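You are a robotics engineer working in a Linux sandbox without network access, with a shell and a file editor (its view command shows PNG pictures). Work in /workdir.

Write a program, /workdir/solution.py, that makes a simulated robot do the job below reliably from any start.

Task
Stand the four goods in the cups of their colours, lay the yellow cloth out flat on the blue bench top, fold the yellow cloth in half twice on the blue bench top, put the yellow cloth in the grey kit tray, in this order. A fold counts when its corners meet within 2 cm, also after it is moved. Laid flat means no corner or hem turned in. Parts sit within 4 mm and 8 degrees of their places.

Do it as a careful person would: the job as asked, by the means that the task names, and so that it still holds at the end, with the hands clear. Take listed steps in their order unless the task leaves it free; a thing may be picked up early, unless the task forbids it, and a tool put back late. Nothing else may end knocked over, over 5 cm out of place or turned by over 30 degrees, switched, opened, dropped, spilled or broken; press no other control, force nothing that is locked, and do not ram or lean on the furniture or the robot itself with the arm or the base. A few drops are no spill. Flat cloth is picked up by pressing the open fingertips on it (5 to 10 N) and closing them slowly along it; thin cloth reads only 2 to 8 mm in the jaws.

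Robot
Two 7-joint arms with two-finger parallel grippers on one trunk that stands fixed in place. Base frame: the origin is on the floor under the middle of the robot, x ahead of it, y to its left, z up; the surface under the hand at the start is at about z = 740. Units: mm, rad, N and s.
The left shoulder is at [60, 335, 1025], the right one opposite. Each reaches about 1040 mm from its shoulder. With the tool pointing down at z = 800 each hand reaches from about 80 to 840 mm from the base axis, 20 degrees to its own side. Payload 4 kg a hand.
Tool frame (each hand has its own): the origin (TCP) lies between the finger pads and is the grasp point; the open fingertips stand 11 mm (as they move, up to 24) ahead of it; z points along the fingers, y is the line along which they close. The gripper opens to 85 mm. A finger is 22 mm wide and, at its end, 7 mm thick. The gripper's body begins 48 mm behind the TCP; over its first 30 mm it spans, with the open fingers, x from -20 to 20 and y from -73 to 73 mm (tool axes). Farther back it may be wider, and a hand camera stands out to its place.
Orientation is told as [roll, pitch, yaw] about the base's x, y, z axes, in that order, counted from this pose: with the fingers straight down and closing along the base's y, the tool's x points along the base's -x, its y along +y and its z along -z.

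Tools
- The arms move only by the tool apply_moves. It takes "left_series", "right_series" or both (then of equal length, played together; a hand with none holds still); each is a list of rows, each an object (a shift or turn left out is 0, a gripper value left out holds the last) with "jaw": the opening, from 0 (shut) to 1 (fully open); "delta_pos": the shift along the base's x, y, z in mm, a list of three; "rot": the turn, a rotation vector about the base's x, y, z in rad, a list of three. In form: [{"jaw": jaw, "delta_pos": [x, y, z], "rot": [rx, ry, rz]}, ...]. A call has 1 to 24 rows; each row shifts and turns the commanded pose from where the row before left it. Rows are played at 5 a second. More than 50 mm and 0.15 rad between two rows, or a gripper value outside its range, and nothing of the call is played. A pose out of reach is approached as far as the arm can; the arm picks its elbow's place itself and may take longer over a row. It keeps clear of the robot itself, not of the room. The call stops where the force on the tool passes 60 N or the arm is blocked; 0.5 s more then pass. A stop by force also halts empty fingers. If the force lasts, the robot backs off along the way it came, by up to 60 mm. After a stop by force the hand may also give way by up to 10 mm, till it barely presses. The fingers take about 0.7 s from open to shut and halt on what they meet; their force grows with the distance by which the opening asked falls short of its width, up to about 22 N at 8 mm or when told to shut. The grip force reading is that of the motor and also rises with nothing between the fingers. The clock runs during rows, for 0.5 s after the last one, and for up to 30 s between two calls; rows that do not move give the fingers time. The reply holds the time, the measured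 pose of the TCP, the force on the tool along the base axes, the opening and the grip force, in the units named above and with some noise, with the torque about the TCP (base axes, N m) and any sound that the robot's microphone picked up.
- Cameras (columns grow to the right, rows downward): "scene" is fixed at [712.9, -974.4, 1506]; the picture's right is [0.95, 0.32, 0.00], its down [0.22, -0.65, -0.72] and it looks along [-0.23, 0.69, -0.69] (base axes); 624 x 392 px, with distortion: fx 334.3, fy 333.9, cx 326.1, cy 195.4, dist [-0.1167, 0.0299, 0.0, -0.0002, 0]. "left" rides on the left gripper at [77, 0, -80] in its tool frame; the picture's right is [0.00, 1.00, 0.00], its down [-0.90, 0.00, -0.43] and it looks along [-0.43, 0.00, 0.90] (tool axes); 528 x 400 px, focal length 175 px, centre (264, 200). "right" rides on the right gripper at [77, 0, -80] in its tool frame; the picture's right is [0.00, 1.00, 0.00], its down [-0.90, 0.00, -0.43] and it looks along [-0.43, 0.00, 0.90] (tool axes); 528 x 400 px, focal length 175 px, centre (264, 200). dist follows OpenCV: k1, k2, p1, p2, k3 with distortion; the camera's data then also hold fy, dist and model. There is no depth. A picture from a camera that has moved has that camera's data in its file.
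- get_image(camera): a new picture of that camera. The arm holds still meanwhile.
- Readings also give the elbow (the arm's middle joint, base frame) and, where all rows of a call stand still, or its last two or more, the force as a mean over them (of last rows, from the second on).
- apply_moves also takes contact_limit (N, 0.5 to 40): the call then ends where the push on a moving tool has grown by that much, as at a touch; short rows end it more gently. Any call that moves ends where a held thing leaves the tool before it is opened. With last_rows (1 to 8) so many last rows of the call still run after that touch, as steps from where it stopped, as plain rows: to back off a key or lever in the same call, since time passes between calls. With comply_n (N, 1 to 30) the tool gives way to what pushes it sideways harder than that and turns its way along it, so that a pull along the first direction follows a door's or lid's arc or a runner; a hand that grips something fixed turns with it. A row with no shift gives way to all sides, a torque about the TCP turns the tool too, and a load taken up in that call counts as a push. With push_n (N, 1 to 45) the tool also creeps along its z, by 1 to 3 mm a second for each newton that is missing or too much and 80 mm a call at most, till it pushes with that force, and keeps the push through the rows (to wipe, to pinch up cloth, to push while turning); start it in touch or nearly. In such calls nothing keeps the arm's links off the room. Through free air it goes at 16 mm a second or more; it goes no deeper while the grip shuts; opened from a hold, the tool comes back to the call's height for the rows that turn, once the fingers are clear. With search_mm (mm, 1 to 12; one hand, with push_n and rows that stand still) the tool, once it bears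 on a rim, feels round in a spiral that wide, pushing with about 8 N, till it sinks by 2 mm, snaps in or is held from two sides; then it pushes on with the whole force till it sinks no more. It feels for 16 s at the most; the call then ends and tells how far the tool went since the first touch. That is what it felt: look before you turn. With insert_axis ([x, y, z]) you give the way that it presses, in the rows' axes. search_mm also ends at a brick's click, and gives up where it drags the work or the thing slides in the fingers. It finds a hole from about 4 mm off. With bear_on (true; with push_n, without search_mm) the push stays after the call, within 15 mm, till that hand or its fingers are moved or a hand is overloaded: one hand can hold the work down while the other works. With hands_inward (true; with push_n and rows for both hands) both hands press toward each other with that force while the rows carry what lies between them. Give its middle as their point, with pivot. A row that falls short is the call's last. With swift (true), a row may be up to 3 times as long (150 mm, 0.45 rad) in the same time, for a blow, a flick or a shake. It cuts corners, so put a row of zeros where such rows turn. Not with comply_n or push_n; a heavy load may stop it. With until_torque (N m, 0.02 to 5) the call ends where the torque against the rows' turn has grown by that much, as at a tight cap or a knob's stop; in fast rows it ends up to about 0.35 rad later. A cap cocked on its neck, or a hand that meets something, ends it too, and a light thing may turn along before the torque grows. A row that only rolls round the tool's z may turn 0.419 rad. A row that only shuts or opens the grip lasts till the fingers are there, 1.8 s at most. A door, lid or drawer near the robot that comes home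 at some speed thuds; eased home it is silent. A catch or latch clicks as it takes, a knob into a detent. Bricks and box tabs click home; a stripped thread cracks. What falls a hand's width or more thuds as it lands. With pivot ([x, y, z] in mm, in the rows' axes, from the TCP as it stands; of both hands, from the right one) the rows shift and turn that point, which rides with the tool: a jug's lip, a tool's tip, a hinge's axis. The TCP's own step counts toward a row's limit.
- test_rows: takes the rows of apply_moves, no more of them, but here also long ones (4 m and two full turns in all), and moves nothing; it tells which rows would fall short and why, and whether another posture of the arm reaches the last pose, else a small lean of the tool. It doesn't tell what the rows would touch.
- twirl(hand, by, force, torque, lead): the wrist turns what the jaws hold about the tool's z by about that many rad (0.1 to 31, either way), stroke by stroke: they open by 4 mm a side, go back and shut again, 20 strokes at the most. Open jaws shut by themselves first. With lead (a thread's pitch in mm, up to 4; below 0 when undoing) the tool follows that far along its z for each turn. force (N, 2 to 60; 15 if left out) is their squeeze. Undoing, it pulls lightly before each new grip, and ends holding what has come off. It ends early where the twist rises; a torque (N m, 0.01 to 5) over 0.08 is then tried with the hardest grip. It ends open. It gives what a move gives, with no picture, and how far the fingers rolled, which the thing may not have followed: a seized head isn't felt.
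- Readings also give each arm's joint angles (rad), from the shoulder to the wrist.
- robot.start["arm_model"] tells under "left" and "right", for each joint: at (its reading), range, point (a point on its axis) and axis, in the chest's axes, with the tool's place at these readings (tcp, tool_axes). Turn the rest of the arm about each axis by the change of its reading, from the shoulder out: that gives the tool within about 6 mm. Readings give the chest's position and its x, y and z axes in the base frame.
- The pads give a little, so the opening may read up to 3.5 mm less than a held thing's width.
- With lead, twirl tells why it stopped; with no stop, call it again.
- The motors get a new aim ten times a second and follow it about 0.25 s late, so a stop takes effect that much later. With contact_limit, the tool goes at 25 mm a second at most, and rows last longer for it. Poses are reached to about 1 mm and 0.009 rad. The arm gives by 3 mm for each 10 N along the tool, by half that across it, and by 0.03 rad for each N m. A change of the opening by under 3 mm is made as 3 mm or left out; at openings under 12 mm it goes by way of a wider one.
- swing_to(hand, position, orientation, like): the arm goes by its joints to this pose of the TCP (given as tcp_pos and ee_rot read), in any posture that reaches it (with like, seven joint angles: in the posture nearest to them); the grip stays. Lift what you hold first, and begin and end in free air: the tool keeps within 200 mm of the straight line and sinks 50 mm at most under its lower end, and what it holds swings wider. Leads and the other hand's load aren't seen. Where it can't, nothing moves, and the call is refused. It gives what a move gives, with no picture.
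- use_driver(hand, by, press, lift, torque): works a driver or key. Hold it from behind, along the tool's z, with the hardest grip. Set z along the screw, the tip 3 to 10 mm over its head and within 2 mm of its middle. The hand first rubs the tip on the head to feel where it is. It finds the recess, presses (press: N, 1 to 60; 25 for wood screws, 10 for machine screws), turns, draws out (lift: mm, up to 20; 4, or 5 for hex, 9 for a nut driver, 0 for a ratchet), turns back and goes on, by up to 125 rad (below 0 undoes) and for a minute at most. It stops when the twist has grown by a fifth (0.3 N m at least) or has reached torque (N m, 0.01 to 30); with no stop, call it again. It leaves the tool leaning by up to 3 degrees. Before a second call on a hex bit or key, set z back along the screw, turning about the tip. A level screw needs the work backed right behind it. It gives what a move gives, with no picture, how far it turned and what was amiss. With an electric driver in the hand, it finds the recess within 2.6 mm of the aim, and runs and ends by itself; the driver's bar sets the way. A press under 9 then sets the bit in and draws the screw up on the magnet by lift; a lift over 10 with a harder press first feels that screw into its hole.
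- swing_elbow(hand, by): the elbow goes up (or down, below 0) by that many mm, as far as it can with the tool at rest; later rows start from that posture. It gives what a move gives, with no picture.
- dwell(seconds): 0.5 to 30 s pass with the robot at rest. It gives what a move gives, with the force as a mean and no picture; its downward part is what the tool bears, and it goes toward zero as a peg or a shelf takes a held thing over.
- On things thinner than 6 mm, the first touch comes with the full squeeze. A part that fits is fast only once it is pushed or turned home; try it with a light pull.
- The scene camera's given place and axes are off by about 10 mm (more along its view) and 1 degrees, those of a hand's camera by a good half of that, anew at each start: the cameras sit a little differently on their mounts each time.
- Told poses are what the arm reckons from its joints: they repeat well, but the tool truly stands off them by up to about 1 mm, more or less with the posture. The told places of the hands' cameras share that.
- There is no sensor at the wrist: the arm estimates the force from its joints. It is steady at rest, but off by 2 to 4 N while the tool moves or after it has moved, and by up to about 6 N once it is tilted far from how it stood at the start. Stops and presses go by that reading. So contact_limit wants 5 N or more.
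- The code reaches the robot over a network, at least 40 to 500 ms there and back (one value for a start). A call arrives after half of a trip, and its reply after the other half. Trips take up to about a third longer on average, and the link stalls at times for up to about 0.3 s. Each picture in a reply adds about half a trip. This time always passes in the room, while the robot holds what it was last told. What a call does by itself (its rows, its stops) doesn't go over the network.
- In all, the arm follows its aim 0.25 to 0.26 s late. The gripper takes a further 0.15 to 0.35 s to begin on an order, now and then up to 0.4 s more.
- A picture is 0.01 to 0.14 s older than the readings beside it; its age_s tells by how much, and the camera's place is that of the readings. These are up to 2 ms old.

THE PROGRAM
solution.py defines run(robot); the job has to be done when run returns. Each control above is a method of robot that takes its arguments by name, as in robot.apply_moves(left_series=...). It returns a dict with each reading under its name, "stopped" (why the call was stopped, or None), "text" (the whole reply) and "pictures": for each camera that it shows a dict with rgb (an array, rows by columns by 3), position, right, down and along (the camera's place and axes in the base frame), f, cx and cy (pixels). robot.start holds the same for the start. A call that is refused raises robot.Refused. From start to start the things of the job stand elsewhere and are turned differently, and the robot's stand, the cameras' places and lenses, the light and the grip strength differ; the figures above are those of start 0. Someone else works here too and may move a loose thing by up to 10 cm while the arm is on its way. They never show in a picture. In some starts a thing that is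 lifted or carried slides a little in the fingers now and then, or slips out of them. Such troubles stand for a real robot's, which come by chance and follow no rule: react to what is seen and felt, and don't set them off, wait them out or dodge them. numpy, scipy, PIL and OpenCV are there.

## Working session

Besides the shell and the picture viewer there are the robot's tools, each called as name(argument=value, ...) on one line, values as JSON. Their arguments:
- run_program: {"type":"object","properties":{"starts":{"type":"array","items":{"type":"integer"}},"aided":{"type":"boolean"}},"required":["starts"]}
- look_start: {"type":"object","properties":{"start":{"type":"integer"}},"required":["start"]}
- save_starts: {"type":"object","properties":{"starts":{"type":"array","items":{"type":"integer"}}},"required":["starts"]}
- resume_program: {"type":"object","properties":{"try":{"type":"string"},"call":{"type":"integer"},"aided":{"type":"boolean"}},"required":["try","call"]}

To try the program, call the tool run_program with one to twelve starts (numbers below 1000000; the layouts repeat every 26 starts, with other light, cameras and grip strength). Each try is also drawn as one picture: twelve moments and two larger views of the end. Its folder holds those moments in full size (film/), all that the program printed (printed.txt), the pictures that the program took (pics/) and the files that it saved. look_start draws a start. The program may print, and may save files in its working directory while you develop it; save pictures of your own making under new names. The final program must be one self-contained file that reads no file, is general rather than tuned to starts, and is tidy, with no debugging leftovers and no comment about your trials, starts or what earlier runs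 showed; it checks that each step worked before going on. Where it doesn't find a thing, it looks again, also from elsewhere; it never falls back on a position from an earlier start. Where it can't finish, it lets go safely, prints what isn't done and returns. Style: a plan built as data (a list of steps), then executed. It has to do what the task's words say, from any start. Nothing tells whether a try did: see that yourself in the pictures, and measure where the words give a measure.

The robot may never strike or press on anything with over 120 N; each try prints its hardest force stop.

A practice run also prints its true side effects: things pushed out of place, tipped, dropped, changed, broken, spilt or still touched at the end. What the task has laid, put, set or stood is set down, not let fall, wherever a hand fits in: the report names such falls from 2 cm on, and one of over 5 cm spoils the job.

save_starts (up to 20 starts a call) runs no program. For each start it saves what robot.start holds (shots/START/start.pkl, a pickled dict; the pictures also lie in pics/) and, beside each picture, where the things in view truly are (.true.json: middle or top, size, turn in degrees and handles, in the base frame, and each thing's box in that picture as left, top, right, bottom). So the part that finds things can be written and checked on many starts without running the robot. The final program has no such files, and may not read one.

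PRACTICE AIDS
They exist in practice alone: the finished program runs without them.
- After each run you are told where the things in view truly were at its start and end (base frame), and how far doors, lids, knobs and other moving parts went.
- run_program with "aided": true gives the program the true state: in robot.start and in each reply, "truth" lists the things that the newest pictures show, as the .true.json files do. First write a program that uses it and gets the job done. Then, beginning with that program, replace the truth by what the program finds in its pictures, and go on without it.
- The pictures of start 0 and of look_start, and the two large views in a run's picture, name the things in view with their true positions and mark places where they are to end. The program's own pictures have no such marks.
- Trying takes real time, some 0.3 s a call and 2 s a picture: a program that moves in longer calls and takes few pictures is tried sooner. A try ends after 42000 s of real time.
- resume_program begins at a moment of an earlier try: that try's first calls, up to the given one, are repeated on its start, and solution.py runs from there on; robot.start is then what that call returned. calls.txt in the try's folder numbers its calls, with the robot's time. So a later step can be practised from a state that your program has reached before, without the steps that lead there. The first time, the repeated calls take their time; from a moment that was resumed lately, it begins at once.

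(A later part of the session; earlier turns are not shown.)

View /workdir/view/a.png

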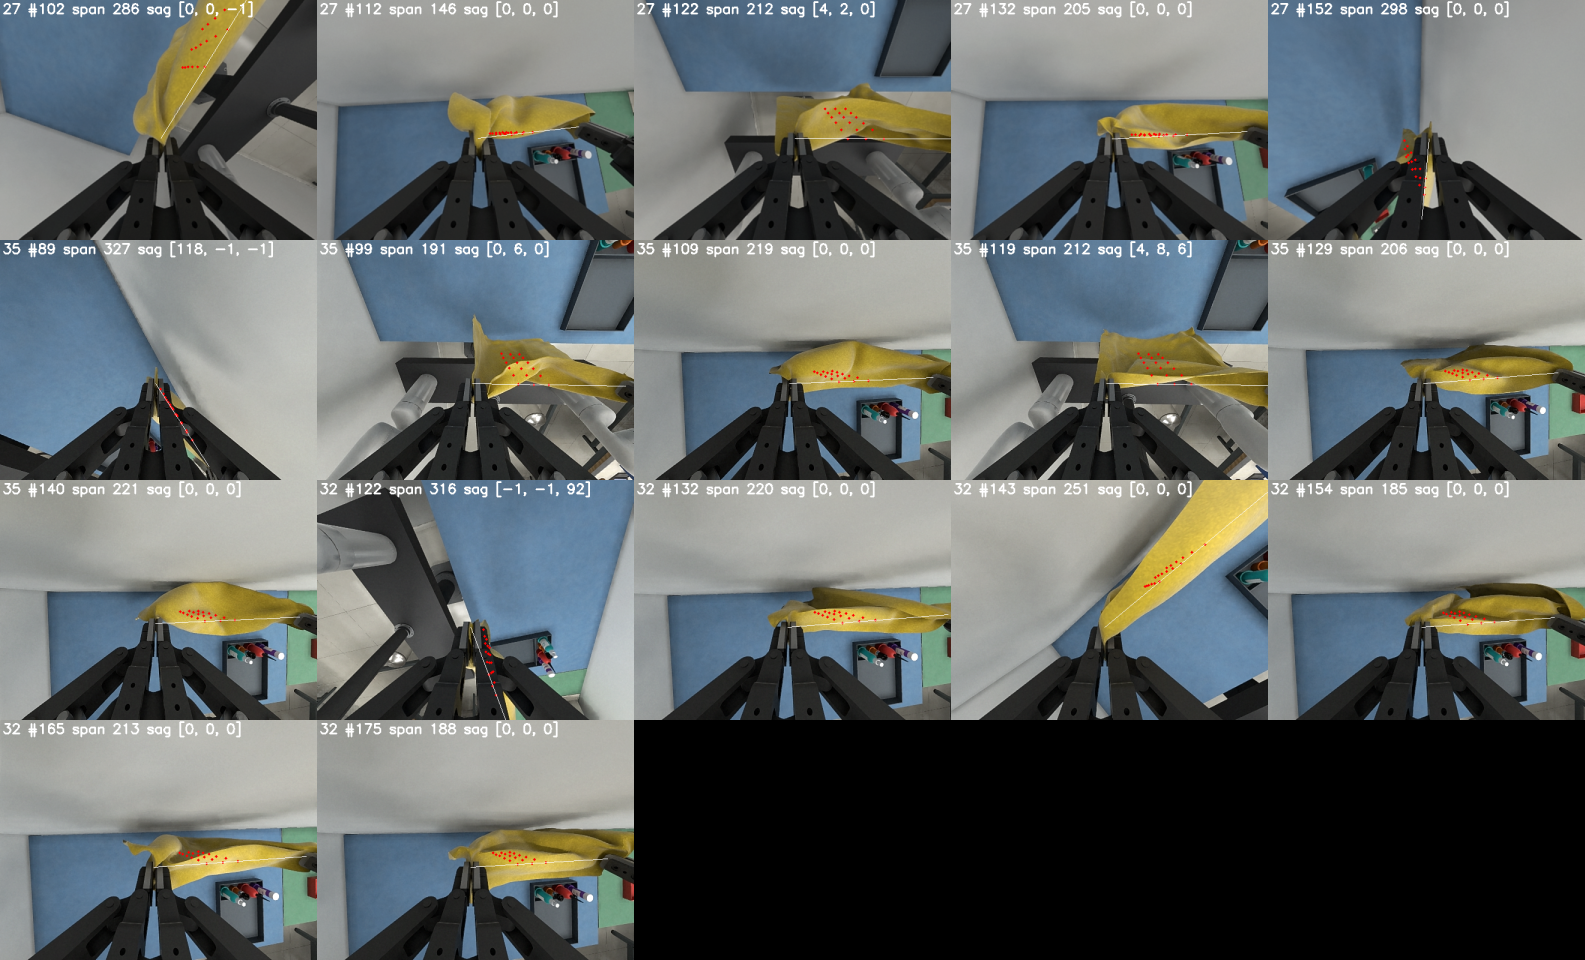

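```bash
cd /workdir && wc -l src/*.py exp/*.py && cat src/10_head.py src/20_arms.py
```

```text
    65 src/10_head.py
   157 src/20_arms.py
   124 src/30_views.py
   186 src/40_scene.py
   168 src/45_goods_seen.py
   171 src/50_job.py
   103 src/60_goods.py
   158 src/62_goods_plan.py
   184 src/64_goods_move.py
    98 src/70_cloth_seen.py
   221 src/72_cloth_hands.py
    65 src/73_smooth.py
   105 src/74_spread.py
   103 src/76_fold.py
    22 src/90_plan.py
    81 exp/base.py
    20 exp/dbg.py
    49 exp/e1.py
    20 exp/m1.py
    13 exp/m2.py
    30 exp/m3.py
    18 exp/m4.py
    15 exp/m5.py
    19 exp/m6.py
    17 exp/state.py
    30 exp/v1.py
    46 exp/v2.py
  2288 total
"""Stand four goods in their cups, spread a cloth, fold it twice and lay it in the tray.

Lengths are in mm and angles in rad, in the robot's base frame unless said otherwise.
The job is the list PLAN at the end of this file; run() works through it.
"""
import contextlib
import itertools
from collections import namedtuple
from functools import cached_property

import cv2
import numpy as np
from scipy.ndimage import gaussian_filter1d, map_coordinates, minimum_filter1d
from scipy.optimize import least_squares
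from scipy.spatial.transform import Rotation

HANDS = ("left", "right")
SIDE = {"left": 1.0, "right": -1.0}
UP = np.array([0.0, 0.0, 1.0])
BENCH_Z = 740.0


class Trouble(Exception):
    """A step cannot go on as planned."""


def note(*words):
    """Tell how the job is going."""
    print(*words)


def norm(v):
    return float(np.linalg.norm(v))


def unit(v):
    v = np.asarray(v, float)
    return v / max(norm(v), 1e-9)


def wrap(angle):
    return (angle + np.pi) % (2 * np.pi) - np.pi


def heading(v):
    return float(np.arctan2(v[1], v[0]))


def along(angle):
    return np.array([np.cos(angle), np.sin(angle)])


def across(v):
    """A level vector turned a quarter turn to the left."""
    return np.array([-v[1], v[0]])


def at(xy, z):
    """Level coordinates (one point or many) raised to a height."""
    xy = np.asarray(xy, float)[..., :2]
    return np.concatenate([xy, np.broadcast_to(np.asarray(z, float)[..., None], xy.shape[:-1] + (1,))], -1)


def turn(rotvec):
    return Rotation.from_rotvec(rotvec).as_matrix()
# ---------------------------------------------------------------- arms

FINGERS_DOWN = np.diag([-1.0, 1.0, -1.0])
JAW_MAX = 85.0
UPPER_ARM, FOREARM, WRIST_TO_TCP = 421.0, 314.0, 309.5
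SHOULDER = {hand: np.array([60.0, 335.0 * SIDE[hand], 1025.0]) for hand in HANDS}

Pose = namedtuple("Pose", "pos rot jaw", defaults=(None, None, None))
Posture = namedtuple("Posture", "elbow wrist span bend roll")


def fingertip(opening):
    """How far the fingertips stand ahead of the TCP; they swing forward as they shut."""
    return np.sqrt(57.5 ** 2 - (opening / 2 - 5.5) ** 2) - 33.0


def tool(yaw, pitch=0.0, lean=(0.0, 0.0)):
    """Tool axes: pitched about the closing line, turned by yaw, then leant so that the fingers
    point toward the level vector lean, by its length."""
    return turn([lean[1], -lean[0], 0.0]) @ turn(UP * yaw) @ turn([0.0, pitch, 0.0]) @ FINGERS_DOWN


def yaw_of(rot):
    return heading(rot[:, 1]) - np.pi / 2


def posture(hand, pos, rot):
    """Roughly how the arm stands at a pose, with the elbow up."""
    wrist = pos - WRIST_TO_TCP * rot[:, 2] - SHOULDER[hand]
    span = min(norm(wrist), UPPER_ARM + FOREARM - 1.0)
    out = unit(wrist)
    ahead = (span ** 2 + UPPER_ARM ** 2 - FOREARM ** 2) / (2 * span)
    elbow = ahead * out + np.sqrt(max(UPPER_ARM ** 2 - ahead ** 2, 0.0)) * unit(UP - out * out[2])
    forearm = unit(span * out - elbow)
    hinge = unit(np.cross(forearm, rot[:, 2]))
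    roll = np.arctan2(-SIDE[hand] * hinge @ rot[:, 0], -hinge @ rot[:, 1])
    bend = np.arccos(np.clip(forearm @ rot[:, 2], -1, 1))
    return Posture(SHOULDER[hand] + elbow, SHOULDER[hand] + wrist, norm(wrist), float(bend), float(roll))


def ease(hand, pos, rot):
    """How far a pose lies inside the arm's comfortable range, in mm (below 0: outside it)."""
    _, _, span, bend, roll = posture(hand, pos, rot)
    return min(722.0 - span, span - 275.0, 200 * (1.92 - bend), 200 * (bend - 0.3), 200 * (2.95 - abs(roll)))


def roll_room(hand, poses):
    """Like ease, for the wrist's roll on the way through several poses."""
    return 200 * (2.95 - np.abs(np.unwrap([posture(hand, pose.pos, pose.rot).roll for pose in poses])).max())


def arm_gap(poses):
    """Roughly the least distance between the two arms."""
    balls = []
    for hand, pose in poses.items():
        elbow, wrist = posture(hand, pose.pos, pose.rot)[:2]
        middles = np.r_[np.linspace(pose.pos - 60 * pose.rot[:, 2], wrist, 7), np.linspace(wrist, elbow, 8),
                        pose.pos + np.array([[75.0, 0, -87], [62, 0, -150]]) @ pose.rot.T]
        balls.append((middles, np.r_[60, 60, 60, 62, 66, 70, 70, [60] * 8, 36, 45]))
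    (a, radii_a), (b, radii_b) = balls
    return float((np.linalg.norm(a[:, None] - b, axis=2) - radii_a[:, None] - radii_b).min())


def drawn_in(hand, pose):
    """The pose moved level toward the shoulder as far as the arm's length requires."""
    wrist = pose.pos - WRIST_TO_TCP * pose.rot[:, 2] - SHOULDER[hand]
    excess = norm(wrist[:2]) - np.sqrt(max(728.0 ** 2 - wrist[2] ** 2, 0.0))
    return pose._replace(pos=pose.pos - max(excess, 0.0) * unit(at(wrist, 0.0)))


class Arms:
    """Moves the hands along straight legs between absolute poses and keeps the latest readings."""

    def __init__(self, robot):
        self.robot = robot
        self.state = robot.start

    def pos(self, hand):
        return np.array(self.state[hand + "_tcp_pos"], float)

    def rot(self, hand):
        return Rotation.from_euler("xyz", self.state[hand + "_ee_rot"]).as_matrix() @ FINGERS_DOWN

    def opening(self, hand):
        return float(self.state[hand + "_gripper_width"])

    def tip(self, hand):
        return self.pos(hand) + self.rot(hand)[:, 2] * fingertip(self.opening(hand))

    def force(self, hand):
        return np.array(self.state.get(hand + "_mean force", self.state[hand + "_contact_force"]), float)

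    def call(self, control, **arguments):
        try:
            self.state = getattr(self.robot, control)(**arguments)
        except self.robot.Refused as refusal:
            raise Trouble(f"{control} was refused: {refusal}") from refusal
        return self.state

    @staticmethod
    def _turns(hand, start, goal, joint):
        """Split a change of orientation into a roll about the tool's axis, taken the way round that
        the last joint allows from its present angle, and a tilt."""
        tilt = np.cross(start.rot[:, 2], goal.rot[:, 2])
        tilt = unit(tilt) * np.arctan2(norm(tilt), start.rot[:, 2] @ goal.rot[:, 2])
        rest = start.rot.T @ turn(-tilt) @ goal.rot
        roll = np.arctan2(rest[1, 0], rest[0, 0])
        if abs(roll) > 0.7:
            change = posture(hand, goal.pos, goal.rot).roll - joint
            roll += 2 * np.pi * np.round((SIDE[hand] * change - roll) / (2 * np.pi))
        return roll, tilt

    def trace(self, legs):
        """The poses, row by row, of legs given as dicts: hand -> Pose, 'step' (mm a row), 'rows' (at least)."""
        hands = [hand for hand in HANDS if any(hand in leg for leg in legs)]
        path = {hand: [Pose(self.pos(hand), self.rot(hand))] for hand in hands}
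        joints = {hand: self.state[hand + "_joint angles"][6] for hand in hands}
        for leg in legs:
            count, changes = leg.get("rows", 1), {}
            for hand in hands:
                start, goal = path[hand][-1], leg.get(hand, Pose())
                goal = Pose(start.pos if goal.pos is None else np.asarray(goal.pos, float),
                            start.rot if goal.rot is None else goal.rot, goal.jaw)
                roll, tilt = self._turns(hand, start, goal, joints[hand])
                joints[hand] += SIDE[hand] * roll
                changes[hand] = start, goal, roll, tilt
                count = max(count, int(np.ceil(norm(goal.pos - start.pos) / leg.get("step", 48.0))),
                            int(np.ceil(np.hypot(roll, norm(tilt)) / 0.145)))
            for count in itertools.count(count):
                rows = {hand: [drawn_in(hand, Pose(start.pos + share * (goal.pos - start.pos),
                                                   turn(share * tilt) @ start.rot @ turn(UP * share * roll), goal.jaw))
                               for share in np.arange(1, count + 1) / count]
                        for hand, (start, goal, roll, tilt) in changes.items()}
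                if all(norm(a.pos - b.pos) < 49.5 for h in hands for a, b in zip(path[h][-1:] + rows[h], rows[h])):
                    break
            for hand in hands:
                path[hand] += rows[hand]
        return path

    def move(self, *legs, **options):
        """Play the legs. Returns why the robot stopped or fell short, or None."""
        series = {}
        for hand, poses in self.trace(legs).items():
            rows = series[hand + "_series"] = []
            for before, after in zip(poses, poses[1:]):
                rows.append({"delta_pos": (after.pos - before.pos).tolist(),
                             "rot": Rotation.from_matrix(after.rot @ before.rot.T).as_rotvec().tolist()})
                if after.jaw is not None:
                    rows[-1]["jaw"] = float(np.clip(after.jaw / JAW_MAX, 0.0, 1.0))
        total = len(next(iter(series.values())))
        size = int(np.ceil(total / np.ceil(total / 24)))
        for first in range(0, total, size):
            reply = self.call("apply_moves", **{k: v[first:first + size] for k, v in series.items()}, **options)
            short = [key for key in reply if "out of reach" in key]
            if reply["stopped"] or short:
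                return reply["stopped"] or short[0]
        return None
```

```bash
cd /workdir && cat src/70_cloth_seen.py src/72_cloth_hands.py
```

```text
# ---------------------------------------------------------------- the cloth's outline

CLOTH = 315.0    # side of the square cloth
SPACING = 2.0    # between the points of an outline


def cross(a, b):
    return a[..., 0] * b[..., 1] - a[..., 1] * b[..., 0]


class Outline:
    """The cloth's silhouette on a level surface, as evenly spaced points that run anticlockwise."""

    def __init__(self, points):
        points = gaussian_filter1d(points, 0.8, axis=0, mode="wrap")
        area = cross(points, np.roll(points, -1, 0)).sum() / 2
        loop = np.r_[points, points[:1]][::int(np.sign(area))]
        run = np.r_[0, np.cumsum(np.linalg.norm(np.diff(loop, axis=0), axis=1))]
        self.points = np.stack([np.interp(np.arange(0, run[-1], SPACING), run, loop[:, k]) for k in (0, 1)], 1)
        self.area = abs(float(area))
        moments = cv2.moments(self.points.astype(np.float32))
        self.middle = np.array([moments["m10"], moments["m01"]]) / moments["m00"]

    @property
    def spread(self):
        """The share of the cloth's full area that it covers."""
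        return self.area / CLOTH ** 2

    def angles(self, arm):
        """The inner angle at every point, between the points that far before and after it."""
        steps = int(arm / SPACING)
        before, after = (np.roll(self.points, shift, 0) - self.points for shift in (steps, -steps))
        return np.arctan2(cross(after, before), (after * before).sum(1)) % (2 * np.pi)

    @cached_property
    def corners(self):
        """Indices of the points where the outline bends sharply outward."""
        angles = (self.angles(10.0) + self.angles(24.0) + self.angles(44.0)) / 3
        return np.flatnonzero((angles == minimum_filter1d(angles, 17, mode="wrap")) & (angles < 2.5))

    def between(self, first, last):
        """The points from one index on to another."""
        return self.points[(first + np.arange((last - first) % len(self.points) + 1)) % len(self.points)]

    def depth(self, xy):
        """How far a point lies inside the outline."""
        return cv2.pointPolygonTest(self.points.astype(np.float32), tuple(map(float, xy)), True)

    @cached_property
    def frame(self):
        """The four corners, anticlockwise, of the quadrilateral whose sides fit the outline best."""
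        corners = cv2.boxPoints(cv2.minAreaRect(self.points.astype(np.float32))).astype(float)
        corners = corners[::int(np.sign(cross(corners[1] - corners[0], corners[2] - corners[1])))]
        for _ in range(3):
            sides = np.roll(corners, -1, 0) - corners
            offsets = self.points[:, None] - corners
            nearest = np.abs(cross(sides, offsets) / np.linalg.norm(sides, axis=1)).argmin(1)
            shares = (offsets * sides).sum(2) / (sides ** 2).sum(1)
            lines = []
            for k in range(4):
                points = self.points[(nearest == k) & (np.abs(shares[:, k] - 0.5) < 0.42)]
                points = points if len(points) > 5 else corners[[k, (k + 1) % 4]]
                lines.append(cv2.fitLine(points.astype(np.float32), cv2.DIST_L1, 0, 0.01, 0.01).reshape(2, 2))
            if any(abs(cross(lines[k - 1][0], lines[k][0])) < 0.5 for k in range(4)):
                break
            corners = np.array([p + u * cross(q - p, v) / cross(u, v)
                                for (u, p), (v, q) in zip(lines[-1:] + lines, lines)], float)
        return corners

    @property
    def sides(self):
        return np.linalg.norm(np.roll(self.frame, -1, 0) - self.frame, axis=1)

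    @property
    def corner_gaps(self):
        """How far the outline stays from each corner of its frame."""
        return np.linalg.norm(self.points[:, None] - self.frame, axis=2).min(0)

    @property
    def raggedness(self):
        """The greatest distance from the outline to its frame."""
        frame = self.frame.astype(np.float32)
        return max(abs(cv2.pointPolygonTest(frame, tuple(point), True)) for point in self.points)


def trace_cloth(view, level=BENCH_Z + 2):
    """The outline of the largest yellow patch in a picture (or None), and whether all of it shows."""
    count, labels, stats, _ = cv2.connectedComponentsWithStats(cv2.morphologyEx(view.mask("yellow"), cv2.MORPH_CLOSE, disc(1)))
    if count < 2 or stats[1:, cv2.CC_STAT_AREA].max() < 300:
        return None, False
    patch = (labels == 1 + stats[1:, cv2.CC_STAT_AREA].argmax()).astype(np.uint8)
    pixels, normals = view.outline(patch)
    if len(pixels) < 30:
        return None, False
    beyond = pixels + 4 * normals
    fingers = (sample(view.hsv[..., 1], beyond) < 0.2) & (beyond[:, 1] > 0.55 * view.size[1])
    whole = view.inside(cv2.findNonZero(patch)[:, 0], 5).all() and fingers.sum() < 4
    return Outline(view.on_level(pixels, level)), bool(whole)
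# ---------------------------------------------------------------- handling the cloth

# The fingers close across the yaw, from the opening, while the hand shifts by the level vector draw.
Grip = namedtuple("Grip", "xy yaw opening draw", defaults=(np.zeros(2),))
# A straight pull that lays hanging cloth down; the heading points from the right hand to the left one.
Lay = namedtuple("Lay", "end direction heading travel")

PARKED = {"left": Pose(np.array([330.0, 380.0, 1020.0]), tool(np.pi), JAW_MAX),
          "right": Pose(np.array([380.0, -420.0, 1020.0]), tool(-2.2), JAW_MAX)}


def reaching(hand, tip, yaw, jaw=0.0, splay=np.zeros(2), level=False):
    """The pose with the fingertips at tip, leant from or toward the shoulder as far as the arm requires;
    if level, only in the way that keeps both fingertips at one height."""
    outward = unit((tip - SHOULDER[hand])[:2])
    if posture(hand, tip, FINGERS_DOWN).span < 450:
        outward = -outward
    if level:
        outward = along(yaw) * np.copysign(1.0, along(yaw) @ outward)
    poses = []
    for lean in np.arange(0.0, 0.6 if level else 1.2, 0.04):
        rot = tool(yaw, 0.0, splay + lean * outward)
        pose = Pose(tip - rot[:, 2] * fingertip(jaw), rot, jaw)
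        arm = posture(hand, pose.pos, rot)
        slack = min(714 - arm.span, arm.span - 290, 200 * (1.88 - arm.bend), 200 * (arm.bend - 0.33))
        if slack > 0:
            return pose
        poses.append((slack - 20 * lean, pose))
    return max(poses, key=lambda option: option[0])[1]


def slant(pose):
    return float(np.arccos(np.clip(-pose.rot[2, 2], -1, 1)))


def overhead(xy, distance):
    """A pose from which the left hand's camera sees what lies round xy, clear of its own fingers."""
    for lean in np.arange(0.0, 0.7, 0.05):
        rot = tool(np.pi, 0.0, lean * unit(xy - SHOULDER["left"][:2]))
        pose = Pose(at(xy, BENCH_Z) - rot @ np.array([77 - 0.1 * distance, 0, distance - 80]), rot, JAW_MAX)
        if ease("left", pose.pos, rot) > 0:
            break
    return pose


def see_cloth(job, xy):
    """The whole outline of the cloth, which is expected round xy."""
    job.go({**job.rise("left"), **job.rise("right")})
    bench = job.bench
    places = [np.array([(bench.near + bench.far) / 2 - 60, y]) for y in (bench.left - 300, bench.left - 550, bench.left - 750)]
    outline = None
    for distance in (420, 460, 500, 500, 500, 500):
        xy = np.clip(xy, [300, -200], [720, bench.left - 200])
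        job.go({"left": overhead(xy, distance), "right": PARKED["right"]}, {})
        outline, whole = trace_cloth(job.look("left"))
        if whole:
            return outline
        if not outline and not places:
            break
        xy = outline.middle if outline else places.pop(0)
    if not outline:
        raise Trouble("the cloth was not found")
    return outline


def cloth_room(job, points):
    """How far points lie inside the part of the bench where the hands can work on the cloth."""
    cups = np.array([job.tray.cup(colour) for colour in CUPS])
    to_cups = np.linalg.norm(points[..., None, :] - cups, axis=-1).min(-1)
    return np.min([(job.bench.margins(points) - [20, 60, 12, 130]).min(-1), job.tray.distance(points) - 40, to_cups - 95], 0)


def clearance(job, poses):
    """How far the hands in these poses stay from the tray, the goods and the walls, less a margin."""
    points = job.obstacles()
    return min(min(hand_gap(pose, points[np.linalg.norm(points - pose.pos, axis=1) < 220]), job.wall_gap(pose) - 10) - 8
               for pose in poses)


def plan_lay(job, angle, span, width, travels, signs=(1, -1), wish=None):
    """The lay with this heading that has room on the bench and is easiest to reach. The function wish adds
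    costs for the places where it might end."""
    bench = job.bench
    ends = np.stack(np.meshgrid(np.arange(max(bench.near, 255), bench.far, 10.0), np.arange(-200, 420, 10.0)), -1).reshape(-1, 2)
    border = np.array([(a, b) for a in np.linspace(0, 1, 6) for b in np.linspace(-0.5, 0.5, 5) if a in (0, 1) or abs(b) == 0.5])
    options = []
    for sign, travel in itertools.product(signs, travels):
        line, direction = along(angle), sign * across(along(angle))
        swept = ends[:, None] + (15 - border[:, :1] * (travel + 15)) * direction + border[:, 1:] * width * line
        room = cloth_room(job, swept).min(1)
        cost = 4 * np.maximum(-room, 0) + 0.6 * (max(travels) - travel)
        for hand, (back, least, most) in itertools.product(HANDS, ((0, 400, 690), (0.8 * travel, 400, 760))):
            tips = ends - back * direction + SIDE[hand] * span / 2 * line
            distance = np.linalg.norm(tips - SHOULDER[hand][:2], axis=1)
            cost += (0.5 * np.maximum(distance - most, 0) + 0.04 * distance) * (1 if span else 0.3)
            cost += 0.7 * np.maximum(least - distance, 0) + 2 * np.maximum(260 - tips[:, 0], 0)
        if wish:
            cost += wish(ends, direction)
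        options.append((cost.min(), Lay(ends[cost.argmin()], direction, angle, travel)))
    return min(options, key=lambda option: option[0])[1]


class Hold:
    """Grips for one hand or both, and the poses in which the hands carry the cloth by them."""

    def __init__(self, grips, splay=0.0):
        self.grips, self.splay = grips, splay
        tips = {hand: grip.xy + grip.draw for hand, grip in grips.items()}
        line = tips["left"] - tips["right"] if len(grips) == 2 else np.zeros(2)
        self.middle, self.span = np.mean(list(tips.values()), 0), norm(line)
        self.heading = np.pi / 2 + wrap(heading(line) - np.pi / 2)

    def poses(self, middle, height, angle, jaw=0.0, wider=0.0, level=False):
        return {hand: reaching(hand, at(middle + SIDE[hand] * (self.span + wider) / 2 * along(angle), BENCH_Z + height),
                               grip.yaw + angle - self.heading, jaw, -SIDE[hand] * self.splay * along(angle), level)
                for hand, grip in self.grips.items()}

    def open_poses(self, height):
        return {hand: reaching(hand, at(grip.xy, BENCH_Z + height), grip.yaw, grip.opening,
                               -SIDE[hand] * self.splay * along(self.heading), level=True)
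                for hand, grip in self.grips.items()}

    def comfort(self, job, lay):
        """How well the arms can take these grips and make the lay with them; below 0 they cannot."""
        start = lay.end - lay.travel * lay.direction
        stages = [self.open_poses(5), self.poses((self.middle + start) / 2, 150, (self.heading + lay.heading) / 2),
                  self.poses(start, 200, lay.heading), self.poses(lay.end, 10, lay.heading)]
        comforts = [ease(hand, pose.pos, pose.rot) for poses in (stages[0], stages[-1]) for hand, pose in poses.items()]
        comforts += [2 * arm_gap(poses) for poses in stages + [self.open_poses(150)] if len(poses) == 2]
        comforts += [3 * clearance(job, poses.values()) for poses in (stages[0], stages[-1])]
        comforts += [roll_room(hand, [poses[hand] for poses in stages]) for hand in self.grips]
        return min(comforts) + 0.02 * np.minimum(comforts, 150).mean()


def best_hold(job, grips, lay_for, splay=0.0):
    """Share two grips out to the hands, or give one to the left, and turn each hand the way that suits it best.
    Returns the hold, its lay and their comfort."""
    options = []
    for order in itertools.permutations(grips):
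        hold = Hold(dict(zip(HANDS, order)), splay)
        if abs(hold.heading - np.pi / 2) < 1.9:
            lay = lay_for(hold)
            for flips in itertools.product((0, np.pi), repeat=len(grips)):
                turned = Hold({hand: grip._replace(yaw=grip.yaw + flip) for hand, grip, flip in zip(HANDS, order, flips)}, splay)
                options.append((turned, lay, turned.comfort(job, lay)))
    return max(options, key=lambda option: option[2])


def holding(job):
    return [hand for hand in HANDS if 0.7 < job.arms.opening(hand) < 18]


def approach(job, poses):
    """Bring the hands from above to just over these poses, and park a hand that has none."""
    apart = 40 * unit(poses["left"].pos - poses["right"].pos) if len(poses) == 2 else np.zeros(3)
    job.go({**job.rise("left"), **job.rise("right")},
           {**PARKED, **{hand: pose._replace(pos=pose.pos + SIDE[hand] * apart + 145 * UP) for hand, pose in poses.items()}},
           {hand: pose._replace(pos=pose.pos + 40 * UP) for hand, pose in poses.items()})
    job.go({**{hand: pose._replace(pos=pose.pos + 11 * np.sin(slant(pose)) * UP) for hand, pose in poses.items()}, "step": 22})


def pinch(job, hold, floor=0.0):
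    """Press the open fingertips on the cloth and close them along it. Returns whether all grips took;
    if not, the hands let go."""
    arms, grips = job.arms, hold.grips
    approach(job, hold.open_poses(floor + 5))
    rows = int(np.ceil(max(grip.opening for grip in grips.values()) / 13))
    shares = np.r_[np.linspace(0, 1, rows + 1), 1, 1]
    if arms.move(*({hand: Pose(arms.pos(hand) + share * at(grip.draw, 0.0), None, (1 - share) * grip.opening)
                    for hand, grip in grips.items()} for share in shares), push_n=7.0):
        arms.move({**{hand: Pose(jaw=0.0) for hand in grips}, "rows": 4}, push_n=7.0)
    debug("pinched", [arms.opening(hand) for hand in grips], [round(arms.tip(hand)[2]) for hand in grips])
    if set(holding(job)) == set(grips):
        return True
    open_hands(job, {hand: -at(grip.draw, 0.0)[:2] for hand, grip in grips.items()}, 50.0)
    return False


def hang_and_lay(job, hold, lay, length, last_height):
    """Lift the cloth, of which this length hangs down, and pull it along the lay while lowering it, at first
    so gently that the bench draws its lower edge back."""
    def leg(back, height, step=30, **options):
        return {**hold.poses(lay.end - back * lay.direction, height, lay.heading, **options), "step": step}

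    start = lay.end - lay.travel * lay.direction
    legs = [{**hold.poses(hold.middle, 50, hold.heading, level=True), "step": 25}]
    for share in np.linspace(0, 1, 5)[1:]:
        legs.append({**hold.poses(hold.middle + share ** 2 * (start - hold.middle), 50 + (length - 25) * min(1.5 * share, 1),
                                  hold.heading + share * (lay.heading - hold.heading)), "step": 40})
    job.go(*legs, {"rows": 2})
    debug_look(job, hold, "hanging")
    run_up = max(lay.travel - length + 10, 0.22 * lay.travel)
    job.go(leg(lay.travel - run_up, length - 18), leg((lay.travel - run_up + 35) / 2, length / 2 + 5),
           leg(35, 28, level=True), leg(0, last_height, 20, level=True))
    if set(holding(job)) != set(hold.grips):
        raise Trouble("the cloth slipped out of the fingers")


def open_hands(job, shifts, opening):
    """Open the fingers while the hands shift by their level vectors, and lift them off."""
    here = {hand: job.arms.pos(hand) for hand in shifts}
    legs = [{hand: Pose(here[hand] + share * at(shift, 0.0), None, share * opening) for hand, shift in shifts.items()}
            for share in (1 / 3, 2 / 3, 1, 1)]
    job.go(*legs, {**{hand: Pose(here[hand] + at(1.3 * shift, 70.0)) for hand, shift in shifts.items()}, "step": 24})


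def free_hands(job):
    """Set down whatever cloth the hands still hold, where the bench is clear, and open them."""
    hands = holding(job)
    empty = [hand for hand in HANDS if hand not in hands]
    if empty:
        job.arms.move({hand: Pose(jaw=45.0) for hand in empty}, {}, {hand: job.rise(hand)[hand] for hand in empty},
                      {hand: PARKED[hand] for hand in empty})
    if hands:
        hold = Hold({hand: Grip(job.arms.tip(hand)[:2], yaw_of(job.arms.rot(hand)), 0.0) for hand in hands}, 0.15)
        lay = plan_lay(job, np.pi / 2, 200, 300, [250], signs=[1])
        height = job.arms.tip(hands[0])[2] - BENCH_Z
        if height > 70:
            job.arms.move(hold.poses(hold.middle, height, hold.heading), hold.poses(lay.end - 200 * lay.direction, height, hold.heading),
                          {**hold.poses(lay.end, 20, hold.heading), "step": 30})
        open_hands(job, {hand: np.zeros(2) for hand in hands}, 45.0)
```

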